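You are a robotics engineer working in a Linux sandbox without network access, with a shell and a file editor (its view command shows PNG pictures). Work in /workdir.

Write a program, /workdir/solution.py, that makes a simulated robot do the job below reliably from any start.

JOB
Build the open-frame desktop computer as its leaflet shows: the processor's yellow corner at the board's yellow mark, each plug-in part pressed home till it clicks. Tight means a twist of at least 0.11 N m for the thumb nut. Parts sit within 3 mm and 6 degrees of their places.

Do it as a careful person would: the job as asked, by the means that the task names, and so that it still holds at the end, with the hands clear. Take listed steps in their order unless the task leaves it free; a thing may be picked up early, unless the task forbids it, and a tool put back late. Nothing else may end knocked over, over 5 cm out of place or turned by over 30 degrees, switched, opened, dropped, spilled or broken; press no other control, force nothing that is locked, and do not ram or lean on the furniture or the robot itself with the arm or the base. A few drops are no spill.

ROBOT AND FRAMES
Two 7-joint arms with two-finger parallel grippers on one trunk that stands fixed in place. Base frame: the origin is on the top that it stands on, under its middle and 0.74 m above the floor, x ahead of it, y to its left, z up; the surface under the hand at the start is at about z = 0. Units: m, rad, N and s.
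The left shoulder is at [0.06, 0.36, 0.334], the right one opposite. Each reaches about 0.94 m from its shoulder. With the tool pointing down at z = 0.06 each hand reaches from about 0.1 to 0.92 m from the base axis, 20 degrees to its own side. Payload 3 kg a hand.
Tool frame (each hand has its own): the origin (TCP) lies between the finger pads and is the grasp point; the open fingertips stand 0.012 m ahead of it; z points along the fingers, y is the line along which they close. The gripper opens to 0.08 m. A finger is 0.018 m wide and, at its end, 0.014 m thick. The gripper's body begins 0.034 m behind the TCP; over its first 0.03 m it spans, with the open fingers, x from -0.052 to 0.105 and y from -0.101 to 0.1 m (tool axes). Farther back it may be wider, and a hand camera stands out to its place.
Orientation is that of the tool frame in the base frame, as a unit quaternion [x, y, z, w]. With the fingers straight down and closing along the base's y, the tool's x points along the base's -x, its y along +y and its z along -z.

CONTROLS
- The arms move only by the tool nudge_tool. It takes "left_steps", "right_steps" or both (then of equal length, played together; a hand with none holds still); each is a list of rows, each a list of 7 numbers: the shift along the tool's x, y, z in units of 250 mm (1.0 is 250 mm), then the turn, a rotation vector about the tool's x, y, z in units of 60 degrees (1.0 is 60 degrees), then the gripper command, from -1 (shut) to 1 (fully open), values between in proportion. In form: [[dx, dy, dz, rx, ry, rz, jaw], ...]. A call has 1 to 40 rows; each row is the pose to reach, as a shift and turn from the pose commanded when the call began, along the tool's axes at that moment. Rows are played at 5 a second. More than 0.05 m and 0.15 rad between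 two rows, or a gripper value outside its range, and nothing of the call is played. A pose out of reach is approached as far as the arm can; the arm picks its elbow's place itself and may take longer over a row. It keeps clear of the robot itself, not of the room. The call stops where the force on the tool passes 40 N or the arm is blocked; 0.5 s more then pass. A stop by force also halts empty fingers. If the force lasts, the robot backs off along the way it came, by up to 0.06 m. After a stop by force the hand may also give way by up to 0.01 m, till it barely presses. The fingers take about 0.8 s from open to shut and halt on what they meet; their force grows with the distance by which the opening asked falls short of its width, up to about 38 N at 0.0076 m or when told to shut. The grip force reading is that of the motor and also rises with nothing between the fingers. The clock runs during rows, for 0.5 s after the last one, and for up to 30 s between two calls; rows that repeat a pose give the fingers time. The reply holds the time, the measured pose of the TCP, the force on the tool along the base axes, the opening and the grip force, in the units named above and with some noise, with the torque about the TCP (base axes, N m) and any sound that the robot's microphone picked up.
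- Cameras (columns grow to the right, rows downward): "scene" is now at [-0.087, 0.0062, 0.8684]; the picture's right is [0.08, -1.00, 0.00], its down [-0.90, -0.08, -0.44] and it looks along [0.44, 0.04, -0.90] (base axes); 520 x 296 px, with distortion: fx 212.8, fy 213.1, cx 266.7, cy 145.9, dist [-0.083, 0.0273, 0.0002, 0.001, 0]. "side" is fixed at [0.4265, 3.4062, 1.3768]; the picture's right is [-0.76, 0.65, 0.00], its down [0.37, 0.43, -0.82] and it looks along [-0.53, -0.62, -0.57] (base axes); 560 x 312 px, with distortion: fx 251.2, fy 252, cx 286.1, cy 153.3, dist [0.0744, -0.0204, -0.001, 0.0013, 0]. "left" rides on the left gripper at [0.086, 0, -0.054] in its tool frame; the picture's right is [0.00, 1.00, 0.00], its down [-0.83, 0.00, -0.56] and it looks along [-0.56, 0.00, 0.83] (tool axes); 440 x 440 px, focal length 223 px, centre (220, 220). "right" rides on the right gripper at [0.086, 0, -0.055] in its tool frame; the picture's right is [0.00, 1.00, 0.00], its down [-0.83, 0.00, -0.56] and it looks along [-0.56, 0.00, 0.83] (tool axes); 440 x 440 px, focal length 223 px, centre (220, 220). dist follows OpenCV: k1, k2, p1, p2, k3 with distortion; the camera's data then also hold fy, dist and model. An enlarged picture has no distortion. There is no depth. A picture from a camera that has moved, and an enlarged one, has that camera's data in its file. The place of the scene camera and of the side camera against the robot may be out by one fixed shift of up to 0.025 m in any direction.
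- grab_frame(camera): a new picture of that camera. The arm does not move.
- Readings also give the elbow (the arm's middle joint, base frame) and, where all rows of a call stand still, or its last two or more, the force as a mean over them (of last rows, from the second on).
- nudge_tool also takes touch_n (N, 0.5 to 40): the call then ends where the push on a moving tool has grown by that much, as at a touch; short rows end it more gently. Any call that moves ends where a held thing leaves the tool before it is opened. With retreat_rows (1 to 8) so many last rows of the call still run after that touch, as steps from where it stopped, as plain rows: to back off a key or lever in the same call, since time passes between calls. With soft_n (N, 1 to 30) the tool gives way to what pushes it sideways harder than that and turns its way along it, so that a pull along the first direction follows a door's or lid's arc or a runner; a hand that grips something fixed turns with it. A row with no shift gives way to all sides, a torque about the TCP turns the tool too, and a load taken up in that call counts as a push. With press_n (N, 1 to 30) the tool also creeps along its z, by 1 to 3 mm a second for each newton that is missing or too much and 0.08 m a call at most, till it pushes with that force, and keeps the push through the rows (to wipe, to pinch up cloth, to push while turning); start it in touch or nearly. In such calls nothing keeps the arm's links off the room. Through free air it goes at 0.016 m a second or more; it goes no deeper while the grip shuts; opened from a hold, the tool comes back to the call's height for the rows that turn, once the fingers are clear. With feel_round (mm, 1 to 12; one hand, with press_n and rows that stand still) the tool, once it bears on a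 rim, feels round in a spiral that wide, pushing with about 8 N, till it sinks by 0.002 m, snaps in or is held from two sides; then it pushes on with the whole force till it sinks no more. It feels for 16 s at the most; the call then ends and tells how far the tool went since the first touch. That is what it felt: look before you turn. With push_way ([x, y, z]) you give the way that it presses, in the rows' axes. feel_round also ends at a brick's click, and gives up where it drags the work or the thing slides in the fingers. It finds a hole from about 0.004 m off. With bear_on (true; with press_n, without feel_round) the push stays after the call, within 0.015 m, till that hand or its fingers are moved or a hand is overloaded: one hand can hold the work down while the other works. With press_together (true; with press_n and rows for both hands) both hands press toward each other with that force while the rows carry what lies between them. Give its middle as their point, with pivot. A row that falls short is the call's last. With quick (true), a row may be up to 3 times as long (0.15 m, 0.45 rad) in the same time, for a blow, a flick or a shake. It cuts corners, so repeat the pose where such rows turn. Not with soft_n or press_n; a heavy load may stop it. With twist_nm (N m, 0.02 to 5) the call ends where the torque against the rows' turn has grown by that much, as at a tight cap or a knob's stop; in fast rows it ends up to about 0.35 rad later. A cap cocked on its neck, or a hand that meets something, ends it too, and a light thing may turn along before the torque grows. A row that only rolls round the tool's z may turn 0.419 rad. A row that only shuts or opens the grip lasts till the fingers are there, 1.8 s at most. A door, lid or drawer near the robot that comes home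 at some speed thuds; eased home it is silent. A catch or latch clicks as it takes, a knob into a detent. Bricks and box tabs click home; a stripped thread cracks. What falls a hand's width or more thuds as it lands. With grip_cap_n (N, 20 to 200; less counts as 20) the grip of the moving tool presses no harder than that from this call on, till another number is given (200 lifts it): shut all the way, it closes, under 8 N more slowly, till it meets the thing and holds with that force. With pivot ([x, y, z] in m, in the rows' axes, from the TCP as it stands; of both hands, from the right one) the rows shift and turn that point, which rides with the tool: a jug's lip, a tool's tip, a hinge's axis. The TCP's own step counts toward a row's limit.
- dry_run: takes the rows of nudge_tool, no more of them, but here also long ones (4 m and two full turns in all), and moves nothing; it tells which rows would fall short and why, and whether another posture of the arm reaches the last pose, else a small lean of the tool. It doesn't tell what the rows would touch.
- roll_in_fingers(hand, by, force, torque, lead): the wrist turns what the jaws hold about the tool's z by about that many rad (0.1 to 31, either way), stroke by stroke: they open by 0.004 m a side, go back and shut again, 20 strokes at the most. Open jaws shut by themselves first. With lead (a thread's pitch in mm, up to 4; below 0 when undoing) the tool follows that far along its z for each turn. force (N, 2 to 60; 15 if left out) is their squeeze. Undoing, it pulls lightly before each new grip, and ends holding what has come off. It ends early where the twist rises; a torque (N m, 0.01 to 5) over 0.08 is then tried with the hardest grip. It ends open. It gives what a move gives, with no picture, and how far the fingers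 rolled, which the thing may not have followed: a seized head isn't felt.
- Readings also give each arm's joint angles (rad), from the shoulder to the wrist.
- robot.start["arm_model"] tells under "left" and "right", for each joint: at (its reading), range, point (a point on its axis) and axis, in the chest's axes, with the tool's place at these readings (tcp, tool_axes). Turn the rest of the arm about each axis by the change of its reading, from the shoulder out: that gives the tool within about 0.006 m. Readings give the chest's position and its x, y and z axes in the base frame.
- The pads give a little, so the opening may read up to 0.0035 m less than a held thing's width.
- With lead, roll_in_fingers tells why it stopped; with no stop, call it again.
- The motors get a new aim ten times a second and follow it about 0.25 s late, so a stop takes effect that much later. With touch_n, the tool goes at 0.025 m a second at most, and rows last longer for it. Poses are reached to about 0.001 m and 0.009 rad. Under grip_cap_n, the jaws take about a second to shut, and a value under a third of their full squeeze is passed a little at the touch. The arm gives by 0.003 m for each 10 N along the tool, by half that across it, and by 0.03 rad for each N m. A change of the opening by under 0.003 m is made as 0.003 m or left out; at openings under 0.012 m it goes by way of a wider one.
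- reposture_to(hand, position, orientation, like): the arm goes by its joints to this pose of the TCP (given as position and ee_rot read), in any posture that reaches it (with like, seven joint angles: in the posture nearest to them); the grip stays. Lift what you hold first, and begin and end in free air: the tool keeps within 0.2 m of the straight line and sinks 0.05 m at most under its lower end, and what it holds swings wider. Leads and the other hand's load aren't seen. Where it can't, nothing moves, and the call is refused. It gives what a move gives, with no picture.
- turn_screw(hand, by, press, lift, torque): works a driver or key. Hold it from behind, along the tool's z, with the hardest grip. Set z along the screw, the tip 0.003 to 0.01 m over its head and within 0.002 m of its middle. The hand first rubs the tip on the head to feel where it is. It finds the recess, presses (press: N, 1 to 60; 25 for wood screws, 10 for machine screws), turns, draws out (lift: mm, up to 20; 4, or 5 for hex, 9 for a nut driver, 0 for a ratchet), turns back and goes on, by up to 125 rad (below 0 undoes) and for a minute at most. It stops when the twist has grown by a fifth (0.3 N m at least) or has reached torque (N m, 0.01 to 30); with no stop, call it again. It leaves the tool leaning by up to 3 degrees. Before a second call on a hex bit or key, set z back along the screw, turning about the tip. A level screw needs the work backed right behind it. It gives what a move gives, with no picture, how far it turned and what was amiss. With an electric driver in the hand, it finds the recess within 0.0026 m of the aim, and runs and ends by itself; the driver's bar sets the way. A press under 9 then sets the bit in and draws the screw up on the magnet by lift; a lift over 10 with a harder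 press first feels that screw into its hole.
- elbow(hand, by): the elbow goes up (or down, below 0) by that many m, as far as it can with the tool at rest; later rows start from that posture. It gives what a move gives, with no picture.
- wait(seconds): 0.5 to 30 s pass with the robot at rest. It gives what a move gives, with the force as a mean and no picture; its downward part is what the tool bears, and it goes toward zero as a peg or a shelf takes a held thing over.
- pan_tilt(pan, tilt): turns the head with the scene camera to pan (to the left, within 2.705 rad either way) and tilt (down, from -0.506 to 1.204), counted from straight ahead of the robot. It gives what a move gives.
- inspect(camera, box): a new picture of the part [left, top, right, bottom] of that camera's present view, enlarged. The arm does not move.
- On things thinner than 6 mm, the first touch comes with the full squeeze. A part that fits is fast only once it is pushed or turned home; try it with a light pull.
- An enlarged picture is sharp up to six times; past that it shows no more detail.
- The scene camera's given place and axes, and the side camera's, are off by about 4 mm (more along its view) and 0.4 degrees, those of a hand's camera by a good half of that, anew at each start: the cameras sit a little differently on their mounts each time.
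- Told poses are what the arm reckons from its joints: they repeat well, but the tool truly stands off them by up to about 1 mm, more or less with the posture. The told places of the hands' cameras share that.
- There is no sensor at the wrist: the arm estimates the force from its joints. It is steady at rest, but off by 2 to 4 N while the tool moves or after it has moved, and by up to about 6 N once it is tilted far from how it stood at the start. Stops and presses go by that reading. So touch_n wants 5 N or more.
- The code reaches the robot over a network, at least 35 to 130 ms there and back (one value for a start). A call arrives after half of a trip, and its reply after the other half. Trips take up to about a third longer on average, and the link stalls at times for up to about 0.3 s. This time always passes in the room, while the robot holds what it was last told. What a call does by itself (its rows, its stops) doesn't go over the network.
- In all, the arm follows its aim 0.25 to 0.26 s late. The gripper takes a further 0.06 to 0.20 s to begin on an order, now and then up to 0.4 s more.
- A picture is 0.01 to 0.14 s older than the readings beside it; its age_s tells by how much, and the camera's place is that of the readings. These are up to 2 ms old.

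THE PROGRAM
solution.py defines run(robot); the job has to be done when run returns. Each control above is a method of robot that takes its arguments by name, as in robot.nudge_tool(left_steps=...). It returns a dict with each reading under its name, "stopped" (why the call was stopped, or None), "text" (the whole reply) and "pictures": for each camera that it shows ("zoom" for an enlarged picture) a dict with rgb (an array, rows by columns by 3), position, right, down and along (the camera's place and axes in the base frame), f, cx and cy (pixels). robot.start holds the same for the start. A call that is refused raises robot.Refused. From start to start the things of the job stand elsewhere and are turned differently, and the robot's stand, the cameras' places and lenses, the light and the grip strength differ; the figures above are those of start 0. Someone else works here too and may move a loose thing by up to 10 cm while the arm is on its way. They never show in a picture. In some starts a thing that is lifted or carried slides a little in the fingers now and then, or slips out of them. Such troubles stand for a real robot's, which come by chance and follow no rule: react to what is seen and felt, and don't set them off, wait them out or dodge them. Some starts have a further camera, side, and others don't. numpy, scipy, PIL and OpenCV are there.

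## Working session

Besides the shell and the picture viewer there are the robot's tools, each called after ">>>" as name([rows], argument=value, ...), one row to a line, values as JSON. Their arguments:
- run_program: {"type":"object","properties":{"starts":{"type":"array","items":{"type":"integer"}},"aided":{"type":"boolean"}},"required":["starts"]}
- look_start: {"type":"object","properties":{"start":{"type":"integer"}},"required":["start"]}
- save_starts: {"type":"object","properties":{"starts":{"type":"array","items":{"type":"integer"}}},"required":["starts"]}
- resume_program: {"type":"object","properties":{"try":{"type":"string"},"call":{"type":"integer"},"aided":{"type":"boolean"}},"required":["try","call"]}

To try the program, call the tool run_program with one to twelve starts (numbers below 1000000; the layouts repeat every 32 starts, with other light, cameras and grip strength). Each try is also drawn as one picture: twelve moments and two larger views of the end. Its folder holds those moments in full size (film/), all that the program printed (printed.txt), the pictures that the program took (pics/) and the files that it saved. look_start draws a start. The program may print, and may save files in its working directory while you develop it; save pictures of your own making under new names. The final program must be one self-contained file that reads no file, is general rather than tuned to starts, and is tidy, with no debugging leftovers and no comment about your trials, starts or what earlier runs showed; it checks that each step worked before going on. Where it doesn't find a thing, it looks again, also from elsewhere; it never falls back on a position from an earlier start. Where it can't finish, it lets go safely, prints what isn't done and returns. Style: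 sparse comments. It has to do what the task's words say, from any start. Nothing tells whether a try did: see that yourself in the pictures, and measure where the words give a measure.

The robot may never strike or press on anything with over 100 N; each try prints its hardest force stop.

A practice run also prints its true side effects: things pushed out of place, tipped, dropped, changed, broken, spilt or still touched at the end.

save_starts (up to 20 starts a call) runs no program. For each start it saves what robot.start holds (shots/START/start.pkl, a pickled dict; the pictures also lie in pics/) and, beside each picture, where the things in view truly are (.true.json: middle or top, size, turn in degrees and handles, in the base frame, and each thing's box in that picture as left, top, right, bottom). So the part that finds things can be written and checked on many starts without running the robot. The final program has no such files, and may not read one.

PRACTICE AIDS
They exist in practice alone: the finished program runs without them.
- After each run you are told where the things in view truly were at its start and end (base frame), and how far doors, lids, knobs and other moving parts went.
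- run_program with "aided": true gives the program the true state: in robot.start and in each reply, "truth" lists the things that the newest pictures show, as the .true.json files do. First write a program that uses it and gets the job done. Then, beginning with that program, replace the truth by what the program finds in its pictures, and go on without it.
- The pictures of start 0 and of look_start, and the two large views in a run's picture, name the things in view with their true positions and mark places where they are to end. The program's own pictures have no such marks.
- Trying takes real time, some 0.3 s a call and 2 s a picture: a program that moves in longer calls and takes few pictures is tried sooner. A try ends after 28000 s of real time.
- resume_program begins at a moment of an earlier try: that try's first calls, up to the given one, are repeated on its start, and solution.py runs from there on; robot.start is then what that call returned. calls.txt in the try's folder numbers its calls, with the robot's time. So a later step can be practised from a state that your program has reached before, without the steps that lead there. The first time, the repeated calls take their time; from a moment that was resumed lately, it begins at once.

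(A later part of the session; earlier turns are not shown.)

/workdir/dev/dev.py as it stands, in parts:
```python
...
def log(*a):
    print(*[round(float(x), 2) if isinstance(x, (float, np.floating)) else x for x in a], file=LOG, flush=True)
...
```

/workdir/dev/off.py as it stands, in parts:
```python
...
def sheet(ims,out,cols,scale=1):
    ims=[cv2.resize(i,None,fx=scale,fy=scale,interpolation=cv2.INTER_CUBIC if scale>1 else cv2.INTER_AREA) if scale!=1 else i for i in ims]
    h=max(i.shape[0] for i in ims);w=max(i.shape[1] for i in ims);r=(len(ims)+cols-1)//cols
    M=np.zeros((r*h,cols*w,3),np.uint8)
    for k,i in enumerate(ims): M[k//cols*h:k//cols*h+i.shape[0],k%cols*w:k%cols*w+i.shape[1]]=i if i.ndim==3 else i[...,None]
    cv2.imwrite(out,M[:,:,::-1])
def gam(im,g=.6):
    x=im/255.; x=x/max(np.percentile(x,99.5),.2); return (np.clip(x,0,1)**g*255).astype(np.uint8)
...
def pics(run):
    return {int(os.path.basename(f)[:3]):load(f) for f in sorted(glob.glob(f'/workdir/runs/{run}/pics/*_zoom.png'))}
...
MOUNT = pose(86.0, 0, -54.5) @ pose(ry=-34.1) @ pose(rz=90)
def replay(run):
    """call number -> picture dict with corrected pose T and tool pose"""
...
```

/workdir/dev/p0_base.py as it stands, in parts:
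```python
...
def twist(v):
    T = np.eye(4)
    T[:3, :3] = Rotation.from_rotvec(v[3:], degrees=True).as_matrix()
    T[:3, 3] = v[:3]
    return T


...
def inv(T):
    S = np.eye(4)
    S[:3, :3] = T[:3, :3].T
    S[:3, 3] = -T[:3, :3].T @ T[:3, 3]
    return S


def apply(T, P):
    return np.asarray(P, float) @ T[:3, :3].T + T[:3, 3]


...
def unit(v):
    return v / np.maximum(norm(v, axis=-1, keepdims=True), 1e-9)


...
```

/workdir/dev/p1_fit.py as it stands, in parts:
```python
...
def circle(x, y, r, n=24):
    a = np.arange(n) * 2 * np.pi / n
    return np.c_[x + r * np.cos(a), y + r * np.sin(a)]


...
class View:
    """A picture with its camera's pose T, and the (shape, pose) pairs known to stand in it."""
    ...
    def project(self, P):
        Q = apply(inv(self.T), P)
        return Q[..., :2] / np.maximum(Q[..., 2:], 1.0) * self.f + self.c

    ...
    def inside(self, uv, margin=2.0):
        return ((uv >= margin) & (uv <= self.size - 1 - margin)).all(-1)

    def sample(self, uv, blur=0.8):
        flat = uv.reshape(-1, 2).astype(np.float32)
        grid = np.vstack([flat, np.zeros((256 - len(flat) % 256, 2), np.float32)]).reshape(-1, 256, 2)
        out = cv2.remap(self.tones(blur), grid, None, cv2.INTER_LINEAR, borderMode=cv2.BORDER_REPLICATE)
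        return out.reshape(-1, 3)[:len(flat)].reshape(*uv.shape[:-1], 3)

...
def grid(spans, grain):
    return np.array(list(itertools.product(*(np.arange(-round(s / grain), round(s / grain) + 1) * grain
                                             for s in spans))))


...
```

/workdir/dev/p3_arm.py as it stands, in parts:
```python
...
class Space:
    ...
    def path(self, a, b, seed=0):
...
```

>>> run_program(starts=[0,1,2,3,4,5])

```text
start 0: the program ran to its end; ended at 14 s after 15 calls; force stops 0; side effects: none; picture: runs/013_start0/film.png
truly, at the start (base frame, m): open computer frame middle [0.363, 0.08, 0.019], turned -91.0 degrees; main board middle [0.346, 0.33, 0.036], turned -92.0 degrees; brass spacer middle [0.515, 0.217, 0.007], turned 65.0 degrees; brass spacer middle [0.544, 0.466, 0.007], turned 140.0 degrees; processor middle [0.53, 0.299, 0.002], turned 92.0 degrees; thumb nut middle [0.395, 0.43, 0.005], turned 117.0 degrees; thumb nut middle [0.587, 0.47, 0.005], turned 130.0 degrees; memory module middle [0.396, -0.092, 0.026], turned -90.0 degrees; memory module middle [0.396, -0.13, 0.026], turned -90.0 degrees; graphics card middle [0.158, -0.147, 0.01], turned 89.0 degrees; power module middle [0.421, -0.175, 0.029], turned -90.0 degrees; power button module middle [0.282, -0.291, 0.016], turned -79.0 degrees; drive module middle [0.516, -0.189, 0.007], turned -74.0 degrees; heat sink middle [0.541, 0.085, 0.02], turned -90.0 degrees; cooling fan middle [0.534, -0.063, 0.007], turned -91.0 degrees; computer leaflet middle [0.683, 0.09, 0.133], turned -90.0 degrees
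truly, at the end (base frame, m): open computer frame middle [0.363, 0.08, 0.019], turned -91.0 degrees; main board middle [0.346, 0.33, 0.036], turned -92.0 degrees; brass spacer middle [0.515, 0.217, 0.007], turned 65.0 degrees; brass spacer middle [0.544, 0.466, 0.007], turned 140.0 degrees; processor middle [0.53, 0.299, 0.002], turned 92.0 degrees; thumb nut middle [0.395, 0.43, 0.005], turned 117.0 degrees; thumb nut middle [0.587, 0.47, 0.005], turned 130.0 degrees; memory module middle [0.396, -0.092, 0.026], turned -90.0 degrees; memory module middle [0.396, -0.13, 0.026], turned -90.0 degrees; graphics card middle [0.158, -0.147, 0.01], turned 89.0 degrees; wireless card middle [0.434, -0.265, 0.025], turned -90.0 degrees; boot stick middle [0.386, -0.265, 0.03], turned -90.0 degrees; power module middle [0.421, -0.175, 0.029], turned -90.0 degrees; power button module middle [0.282, -0.291, 0.016], turned -79.0 degrees; drive module middle [0.516, -0.189, 0.007], turned -74.0 degrees; heat sink middle [0.541, 0.085, 0.02], turned -90.0 degrees

start 1: the program ran to its end; ended at 13 s after 14 calls; force stops 0; side effects: none; picture: runs/013_start1/film.png
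truly, at the start (base frame, m): open computer frame middle [0.353, -0.061, 0.019], turned -88.0 degrees; main board middle [0.33, 0.17, 0.036], turned -90.0 degrees; brass spacer middle [0.449, 0.104, 0.007], turned 180.0 degrees; brass spacer middle [0.591, 0.228, 0.007], turned 123.0 degrees; brass spacer middle [0.512, 0.227, 0.007], turned -122.0 degrees; processor middle [0.509, 0.148, 0.002], turned 168.0 degrees; memory module middle [0.365, -0.293, 0.026], turned -87.0 degrees; memory module middle [0.367, -0.331, 0.026], turned -87.0 degrees; graphics card middle [0.452, -0.553, 0.014], turned -33.0 degrees; wireless card middle [0.413, -0.463, 0.025], turned -87.0 degrees; boot stick middle [0.365, -0.466, 0.03], turned -87.0 degrees; power module middle [0.394, -0.374, 0.029], turned -87.0 degrees; power button module middle [0.23, -0.214, 0.008], turned 60.0 degrees; drive module middle [0.556, -0.32, 0.007], turned -73.0 degrees; heat sink middle [0.53, -0.076, 0.02], turned -86.0 degrees; cooling fan middle [0.528, -0.212, 0.007], turned -80.0 degrees
truly, at the end (base frame, m): open computer frame middle [0.353, -0.061, 0.019], turned -88.0 degrees; main board middle [0.33, 0.17, 0.036], turned -90.0 degrees; brass spacer middle [0.449, 0.104, 0.007], turned 180.0 degrees; brass spacer middle [0.591, 0.228, 0.007], turned 123.0 degrees; brass spacer middle [0.512, 0.227, 0.007], turned -122.0 degrees; processor middle [0.509, 0.148, 0.002], turned 168.0 degrees; thumb nut middle [0.18, 0.009, 0.005], turned 60.0 degrees; memory module middle [0.365, -0.293, 0.026], turned -87.0 degrees; memory module middle [0.367, -0.331, 0.026], turned -87.0 degrees; graphics card middle [0.452, -0.553, 0.014], turned -33.0 degrees; wireless card middle [0.413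, -0.463, 0.025], turned -87.0 degrees; boot stick middle [0.365, -0.466, 0.03], turned -87.0 degrees; power module middle [0.394, -0.374, 0.029], turned -87.0 degrees; power button module middle [0.23, -0.214, 0.008], turned 60.0 degrees; drive module middle [0.556, -0.32, 0.007], turned -73.0 degrees; heat sink middle [0.53, -0.076, 0.02], turned -86.0 degrees

start 2: the program ran to its end; ended at 14 s after 15 calls; force stops 0; side effects: none; picture: runs/013_start2/film.png
truly, at the start (base frame, m): open computer frame middle [0.271, -0.052, 0.019], turned 86.0 degrees; main board middle [0.34, 0.173, 0.036], turned -92.0 degrees; brass spacer middle [0.41, 0.055, 0.007], turned -166.0 degrees; brass spacer middle [0.477, 0.009, 0.007], turned -150.0 degrees; processor middle [0.484, 0.128, 0.002], turned 162.0 degrees; thumb nut middle [0.412, -0.15, 0.005], turned 2.0 degrees; thumb nut middle [0.546, 0.249, 0.005], turned -82.0 degrees; memory module middle [0.41, -0.272, 0.026], turned -95.0 degrees; memory module middle [0.407, -0.31, 0.026], turned -95.0 degrees; graphics card middle [0.289, -0.475, 0.017], turned 29.0 degrees; wireless card middle [0.432, -0.448, 0.025], turned -95.0 degrees; boot stick middle [0.384, -0.444, 0.03], turned -95.0 degrees; power module middle [0.427, -0.357, 0.029], turned -95.0 degrees; power button module middle [0.138, -0.233, 0.008], turned 141.0 degrees; drive module middle [0.533, -0.275, 0.007], turned -107.0 degrees; heat sink middle [0.497, -0.149, 0.02], turned 111.0 degrees
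truly, at the end (base frame, m): open computer frame middle [0.271, -0.052, 0.019], turned 86.0 degrees; main board middle [0.34, 0.173, 0.036], turned -92.0 degrees; brass spacer middle [0.41, 0.055, 0.007], turned -166.0 degrees; brass spacer middle [0.477, 0.009, 0.007], turned -150.0 degrees; processor middle [0.484, 0.128, 0.002], turned 162.0 degrees; thumb nut middle [0.127, 0.001, 0.005], turned 33.0 degrees; thumb nut middle [0.412, -0.15, 0.005], turned 2.0 degrees; thumb nut middle [0.546, 0.249, 0.005], turned -82.0 degrees; memory module middle [0.41, -0.272, 0.026], turned -95.0 degrees; memory module middle [0.407, -0.31, 0.026], turned -95.0 degrees; graphics card middle [0.289, -0.475, 0.017], turned 29.0 degrees; wireless card middle [0.432, -0.448, 0.025], turned -95.0 degrees; boot stick middle [0.384, -0.444, 0.03], turned -95.0 degrees; power module middle [0.427, -0.357, 0.029], turned -95.0 degrees; power button module middle [0.138, -0.233, 0.008], turned 141.0 degrees; drive module middle [0.533, -0.275, 0.007], turned -107.0 degrees

start 3: the program ran to its end; ended at 14 s after 14 calls; force stops 0; side effects: none; picture: runs/013_start3/film.png
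truly, at the start (base frame, m): open computer frame middle [0.298, 0.05, 0.019], turned -87.0 degrees; main board middle [0.3, 0.276, 0.036], turned -91.0 degrees; brass spacer middle [0.445, 0.435, 0.007], turned 63.0 degrees; processor middle [0.438, 0.289, 0.002], turned -105.0 degrees; thumb nut middle [0.572, 0.31, 0.005], turned 175.0 degrees; thumb nut middle [0.543, 0.356, 0.005], turned 123.0 degrees; memory module middle [0.34, -0.183, 0.026], turned -88.0 degrees; memory module middle [0.342, -0.221, 0.026], turned -88.0 degrees; graphics card middle [0.028, -0.186, 0.01], turned 154.0 degrees; power module middle [0.369, -0.264, 0.029], turned -88.0 degrees; drive module middle [0.482, -0.18, 0.007], turned -110.0 degrees; heat sink middle [0.475, 0.041, 0.02], turned -88.0 degrees; cooling fan middle [0.481, -0.078, 0.007], turned -104.0 degrees; computer leaflet middle [0.633, 0.04, 0.133], turned -90.0 degrees; processor block middle [0.481, 0.12, 0.007], turned -90.0 degrees; card holder middle [0.309, -0.272, 0.01], turned -88.0 degrees
truly, at the end (base frame, m): open computer frame middle [0.298, 0.05, 0.019], turned -87.0 degrees; main board middle [0.3, 0.276, 0.036], turned -91.0 degrees; brass spacer middle [0.445, 0.435, 0.007], turned 63.0 degrees; processor middle [0.438, 0.289, 0.002], turned -105.0 degrees; thumb nut middle [0.572, 0.31, 0.005], turned 175.0 degrees; thumb nut middle [0.543, 0.356, 0.005], turned 123.0 degrees; memory module middle [0.34, -0.183, 0.026], turned -88.0 degrees; memory module middle [0.342, -0.221, 0.026], turned -88.0 degrees; graphics card middle [0.028, -0.186, 0.01], turned 154.0 degrees; wireless card middle [0.386, -0.354, 0.025], turned -88.0 degrees; boot stick middle [0.338, -0.356, 0.03], turned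 -88.0 degrees; power module middle [0.369, -0.264, 0.029], turned -88.0 degrees; power button module middle [0.12, 0.015, 0.008], turned -16.0 degrees; drive module middle [0.482, -0.18, 0.007], turned -110.0 degrees; heat sink middle [0.475, 0.041, 0.02], turned -88.0 degrees; cooling fan middle [0.481, -0.078, 0.007], turned -104.0 degrees

start 4: the program ran to its end; ended at 15 s after 15 calls; force stops 0; side effects: none; picture: runs/013_start4/film.png
truly, at the start (base frame, m): open computer frame middle [0.349, -0.046, 0.019], turned -90.0 degrees; main board middle [0.353, 0.181, 0.036], turned -83.0 degrees; brass spacer middle [0.592, 0.194, 0.007], turned -47.0 degrees; processor middle [0.511, 0.113, 0.002], turned -170.0 degrees; thumb nut middle [0.554, 0.197, 0.005], turned -60.0 degrees; memory module middle [0.365, -0.221, 0.026], turned -91.0 degrees; memory module middle [0.364, -0.259, 0.026], turned -91.0 degrees; graphics card middle [0.301, -0.528, 0.01], turned -166.0 degrees; wireless card middle [0.4, -0.395, 0.025], turned -91.0 degrees; boot stick middle [0.352, -0.394, 0.03], turned -91.0 degrees; power module middle [0.388, -0.305, 0.029], turned -91.0 degrees; power button module middle [0.232, -0.382, 0.016], turned -35.0 degrees; drive module middle [0.531, -0.343, 0.007], turned -100.0 degrees; heat sink middle [0.504, -0.061, 0.02], turned -179.0 degrees; cooling fan middle [0.508, -0.228, 0.007], turned -61.0 degrees; computer leaflet middle [0.683, -0.06, 0.133], turned -90.0 degrees
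truly, at the end (base frame, m): open computer frame middle [0.349, -0.046, 0.019], turned -90.0 degrees; main board middle [0.353, 0.181, 0.036], turned -83.0 degrees; brass spacer middle [0.592, 0.194, 0.007], turned -47.0 degrees; processor middle [0.511, 0.113, 0.002], turned -170.0 degrees; thumb nut middle [0.554, 0.197, 0.005], turned -60.0 degrees; thumb nut middle [0.174, 0.006, 0.005], turned -11.0 degrees; memory module middle [0.365, -0.221, 0.026], turned -91.0 degrees; memory module middle [0.364, -0.259, 0.026], turned -91.0 degrees; graphics card middle [0.301, -0.528, 0.01], turned -166.0 degrees; wireless card middle [0.4, -0.395, 0.025], turned -91.0 degrees; boot stick middle [0.352, -0.394, 0.03], turned -91.0 degrees; power module middle [0.388, -0.305, 0.029], turned -91.0 degrees; power button module middle [0.232, -0.382, 0.016], turned -35.0 degrees; drive module middle [0.531, -0.343, 0.007], turned -100.0 degrees; heat sink middle [0.504, -0.061, 0.02], turned -179.0 degrees; cooling fan middle [0.508, -0.228, 0.007], turned -61.0 degrees

start 5: the program ran to its end; ended at 12 s after 14 calls; force stops 0; side effects: none; picture: runs/013_start5/film.png
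truly, at the start (base frame, m): open computer frame middle [0.362, 0.026, 0.019], turned -94.0 degrees; main board middle [0.325, 0.314, 0.036], turned -93.0 degrees; brass spacer middle [0.623, 0.323, 0.007], turned -44.0 degrees; brass spacer middle [0.543, 0.256, 0.007], turned -21.0 degrees; brass spacer middle [0.455, 0.283, 0.007], turned -69.0 degrees; processor middle [0.538, 0.169, 0.002], turned 146.0 degrees; thumb nut middle [0.445, 0.365, 0.005], turned -167.0 degrees; thumb nut middle [0.483, 0.209, 0.005], turned 173.0 degrees; memory module middle [0.402, -0.191, 0.026], turned -89.0 degrees; memory module middle [0.403, -0.229, 0.026], turned -89.0 degrees; graphics card middle [0.079, -0.17, 0.01], turned 82.0 degrees; wireless card middle [0.444, -0.363, 0.025], turned -89.0 degrees; boot stick middle [0.395, -0.364, 0.03], turned -89.0 degrees; power module middle [0.429, -0.273, 0.029], turned -89.0 degrees; power button module middle [0.183, 0.01, 0.008], turned -115.0 degrees; drive module middle [0.622, -0.239, 0.007], turned -112.0 degrees
truly, at the end (base frame, m): open computer frame middle [0.362, 0.026, 0.019], turned -94.0 degrees; main board middle [0.325, 0.314, 0.036], turned -93.0 degrees; brass spacer middle [0.623, 0.323, 0.007], turned -44.0 degrees; brass spacer middle [0.543, 0.256, 0.007], turned -21.0 degrees; brass spacer middle [0.455, 0.283, 0.007], turned -69.0 degrees; processor middle [0.538, 0.169, 0.002], turned 146.0 degrees; thumb nut middle [0.445, 0.365, 0.005], turned -167.0 degrees; thumb nut middle [0.483, 0.209, 0.005], turned 173.0 degrees; memory module middle [0.402, -0.191, 0.026], turned -89.0 degrees; memory module middle [0.403, -0.229, 0.026], turned -89.0 degrees; graphics card middle [0.079,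 -0.17, 0.01], turned 82.0 degrees; wireless card middle [0.444, -0.363, 0.025], turned -89.0 degrees; boot stick middle [0.395, -0.364, 0.03], turned -89.0 degrees; power module middle [0.429, -0.273, 0.029], turned -89.0 degrees; power button module middle [0.183, 0.01, 0.008], turned -115.0 degrees; drive module middle [0.622, -0.239, 0.007], turned -112.0 degrees
```

```bash
cd /workdir; python3 - <<'E'
import sys; sys.path.insert(0,'/workdir/dev')
from off import *
ims=[]
for s in range(6):
    P=list(pics(f'013_start{s}').values()); ims+=[gam(p['rgb'])[70:370] for p in (P[:2] if s%2 else P[2:])]
sheet(ims,'/workdir/v/a.png',4,.95)
E
grep -h width runs/013_start*/log.txt | tr '\n' ' '
```

```text
width 50.0 width 11.8 width 50.0 width 11.8 width 50.0 width 12.1 width 50.0 width 12.1 width 49.9 width 12.0 width 49.9 width 12.0 width 50.0 width 12.0 width 50.0 width 12.0 width 50.0 width 11.9 width 50.0 width 11.9 width 50.1 width 12.0 width 50.1 width 12.0 
```

View /workdir/v/a.png

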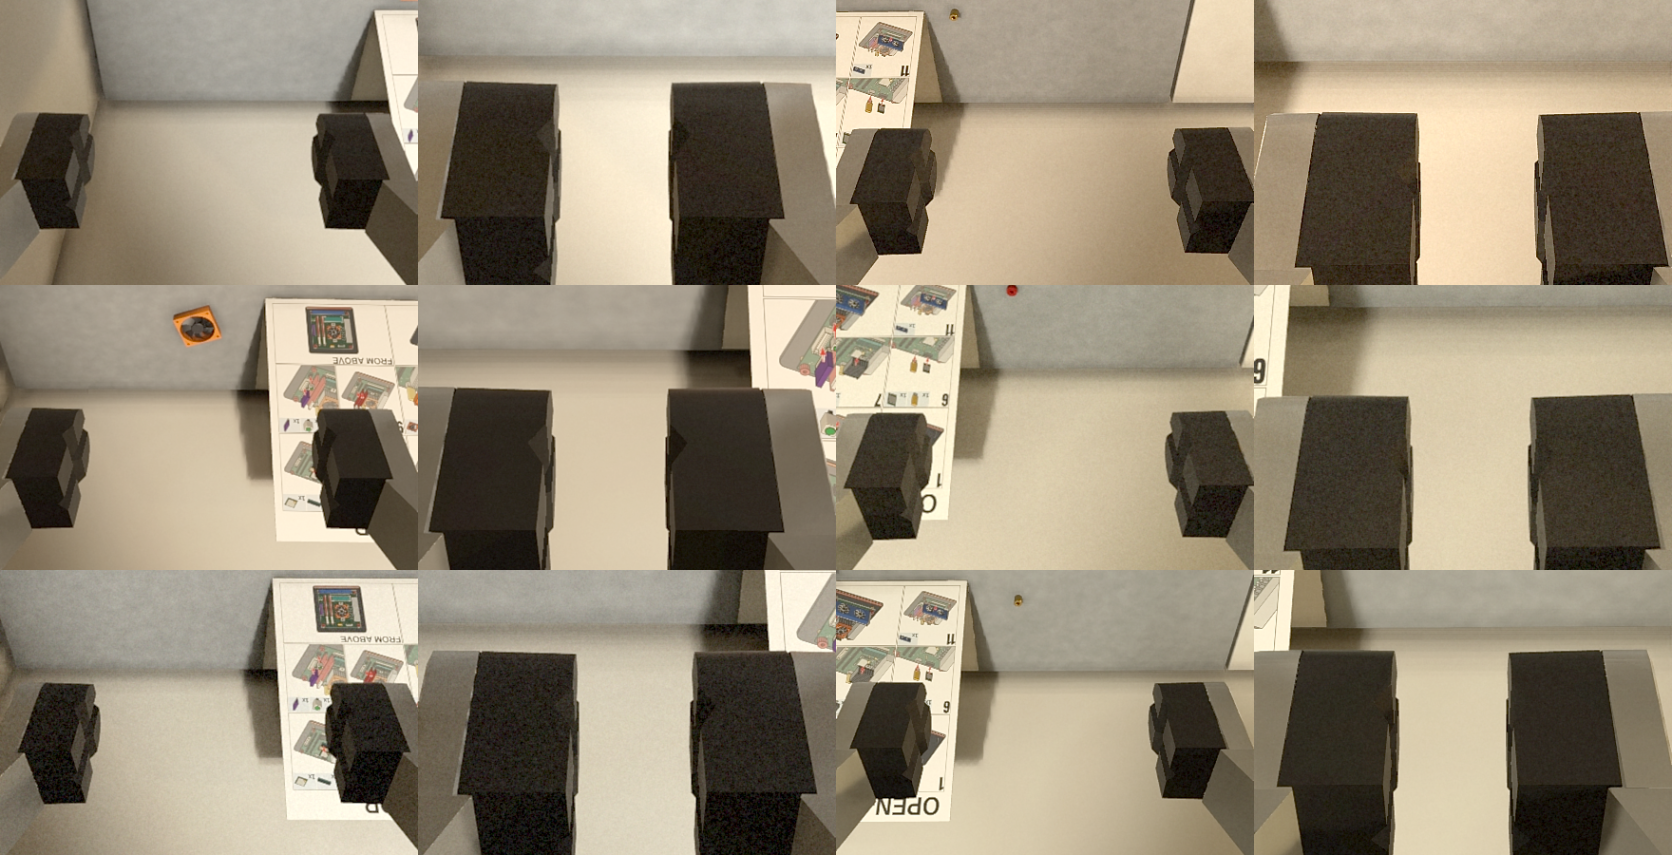

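```bash
cd /workdir; cat > t4.py <<'E'
import sys; sys.path.insert(0,'dev')
from off import *
cams=[]
for s in range(6):
    R=list(replay(f'013_start{s}').values()); W=[float(l.split()[1]) for l in open(f'runs/013_start{s}/log.txt') if l.startswith('width')]
    for k in(0,2): cams.append([(View(c,inv(c['tool'])@c['T']),w) for c,w in zip(R[k:k+2],W[k:k+2])])
def segs(p,w):
    o1,o2,xb,zb=p; out=[]
    for s in(-1,1):
        h=w/2
        out+=[np.linspace((8.6,s*(h+2.5),12),(8.6,s*(h+8),12),8),np.linspace((8.6,s*(h+o1),10),(8.6,s*(h+o2),-3),12)]
        if w>30: out+=[np.linspace((xb,s*(h+2.5),zb),(xb,s*(h+7),zb),6)]
    return out
F=lambda v: MOUNT@twist(v)@inv(MOUNT)
p=np.array([9.6,10,-8.6,-5.]); V=np.zeros((12,6))
def measure(view,S,reach):
    uv=view.project(S); a=unit(uv[-1]-uv[0])@np.array([[0,1.],[-1,0]]); mid=view.project(S.mean(0)*(0,1,0)+(4,-np.sign(S[0,1])*0,3))
    k=np.arange(-reach,reach+.1,.25); t=view.sample(uv[:,None]+k[:,None]*a,.7)[...,0]; g=np.abs(t[:,4:]-t[:,:-4]); m=g.mean(0); j=m.argmax()
    lo=max(0,j-10); jj=lo+g[:,lo:j+11].argmax(1)
    return uv+k[2:-2][jj][:,None]*a,a
for it,reach in enumerate((4.,1.5,.8,.5)):
    data=[]
    for c,cam in enumerate(cams):
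        if it==0:
            v0,w=cam[0]; G=grid((5,5,5),.5); sc=0
            for S in segs(p,w):
                uv=v0.project(S[:,None]+G); a=unit(uv[-1]-uv[0])@np.array([[0,1.],[-1,0]]); sc=sc+np.minimum(np.abs(v0.sample(uv+1.5*a,1.2)-v0.sample(uv-1.5*a,1.2))[...,0],.5).sum(0)
            V[c,:3]=-G[sc.argmax()]@MOUNT[:3,:3]; reach=1.
        for view,w in cam:
            for k,S in enumerate(segs(p,w)):
                Sx=apply(inv(F(V[c])),S)
                if view.inside(view.project(Sx),8).all(): data.append((c,view,w,k,*measure(view,Sx,reach*view.f/100)))
    def res(x):
        p=x[:4]; V=x[4:].reshape(-1,6)
        return np.concatenate([((view.project(apply(inv(F(V[c])),segs(p,w)[k]))-uv)@a)/view.f*100/.06 for c,view,w,k,uv,a in data]+[(V/(9,9,9,.3,.3,.3)).ravel(),[(p[2]+8.6)/.05]])
    x=least_squares(res,np.r_[p,V.ravel()],loss='soft_l1').x; p=x[:4]; V=x[4:].reshape(-1,6); print(p,np.median(np.abs(res(x)))*.06,len(data))
print(V.round(2)); print(V.mean(0),V.std(0))
ims=[]
for c in(0,3,7,8):
  for view,w in cams[c]:
    im=gam(view.rgb).copy()
    for S in segs(p,w):
        for u in view.project(apply(inv(F(V[c])),S)): cv2.circle(im,tuple(np.round(u*16).astype(int)),16,(255,0,255),-1,cv2.LINE_AA,4)
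    ims.append(im[100:400])
sheet(ims,'v/a.png',4,.95)
E
python3 t4.py
```

```text
[ 9.565  9.686 -9.325 -4.192] 0.07240507988562442 113
[  9.374   9.399 -17.219   0.93 ] 0.06309496355368983 113
[  9.451   9.445 -18.183   1.685] 0.06048314731306127 117
[  9.409   9.45  -17.561   1.272] 0.05752230650851965 116
[[-2.22 -2.31  3.46  0.49  0.07  0.08]
 [ 1.58 -3.87  1.11 -1.43 -0.13  0.32]
 [-5.11  3.74 -2.3   5.02  3.3  -0.98]
 [ 0.29  0.89 -4.69  2.33  1.26 -0.35]
 [ 2.08 -5.01  1.13 -1.29  0.01  0.08]
 [ 1.6  -3.69  3.58 -0.5   0.   -0.09]
 [-5.21  0.84  2.51  2.73  2.6  -0.85]
 [ 1.25 -3.5   2.68 -1.66  0.08  0.19]
 [ 0.96 21.56 -7.96 11.65 -0.28  0.08]
 [ 0.04 -3.    5.03 -1.49 -0.35  0.24]
 [ 1.94 -3.91  1.55 -1.51 -0.21  0.09]
 [ 9.37 -1.63  2.44 -1.35 -5.65  1.79]]
[0.546 0.01  0.712 1.083 0.058 0.049] [3.629 6.944 3.641 3.797 2.07  0.66 ]
```

View /workdir/v/a.png

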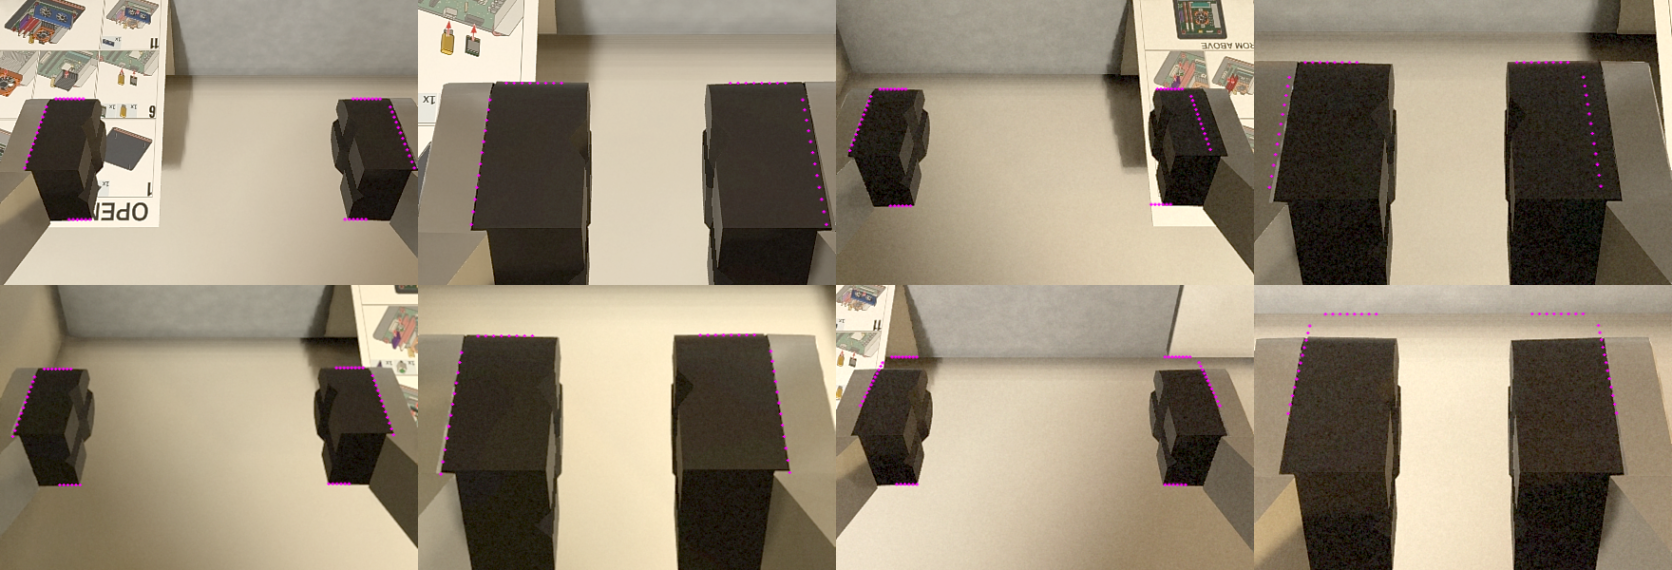

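```bash
cd /workdir; ls; wc -l dev/*.py; cat mk.py
```

```text
dev
mk.py
mont.py
pics
runs
sh.py
shots
solution.py
start0
t1.py
t10.py
t11.py
t12.py
t13.py
t14.py
t2.py
t3.py
t4.py
t5.py
t6.py
t7.py
t8.py
t9.py
tr.py
v
   53 dev/arm1.py
   10 dev/dbg.py
   61 dev/dev.py
   23 dev/e1.py
   18 dev/e2.py
   35 dev/kin0.py
   36 dev/lib0.py
   20 dev/m1.py
   10 dev/m2.py
  131 dev/off.py
   74 dev/p0_base.py
  292 dev/p1_fit.py
  159 dev/p2_find.py
  126 dev/p2_parts.py
  180 dev/p3_arm.py
  179 dev/p4_hand.py
  194 dev/p5_bench.py
  122 dev/p6_grip.py
  117 dev/p7_job.py
 1840 total
"""mk.py final | mk.py dev [main.py] [TRY LABEL]"""
import sys,glob,base64,pickle,re
parts=sorted(glob.glob('dev/p[0-9]_*.py'))
src=''.join(open(p).read() for p in parts)
if sys.argv[1]=='final':
    src=''.join(l for l in src.splitlines(True) if not l.rstrip().endswith('#dbg'))
    src=src.rstrip()+'\n'
else:
    src+='\n'+open('dev/dev.py').read()+'\nSTATE = None\n'
    if len(sys.argv)>4:
        d=open(f'runs/{sys.argv[3]}/ck_{sys.argv[4]}.pk','rb').read()
        src+='STATE = base64.b64decode(%r)\n'%base64.b64encode(d).decode(); print('try',sys.argv[3],'call',pickle.loads(d)[0])
    src+=open('dev/'+sys.argv[2]).read()
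open('solution.py','w').write(src); compile(src,'solution.py','exec')
```

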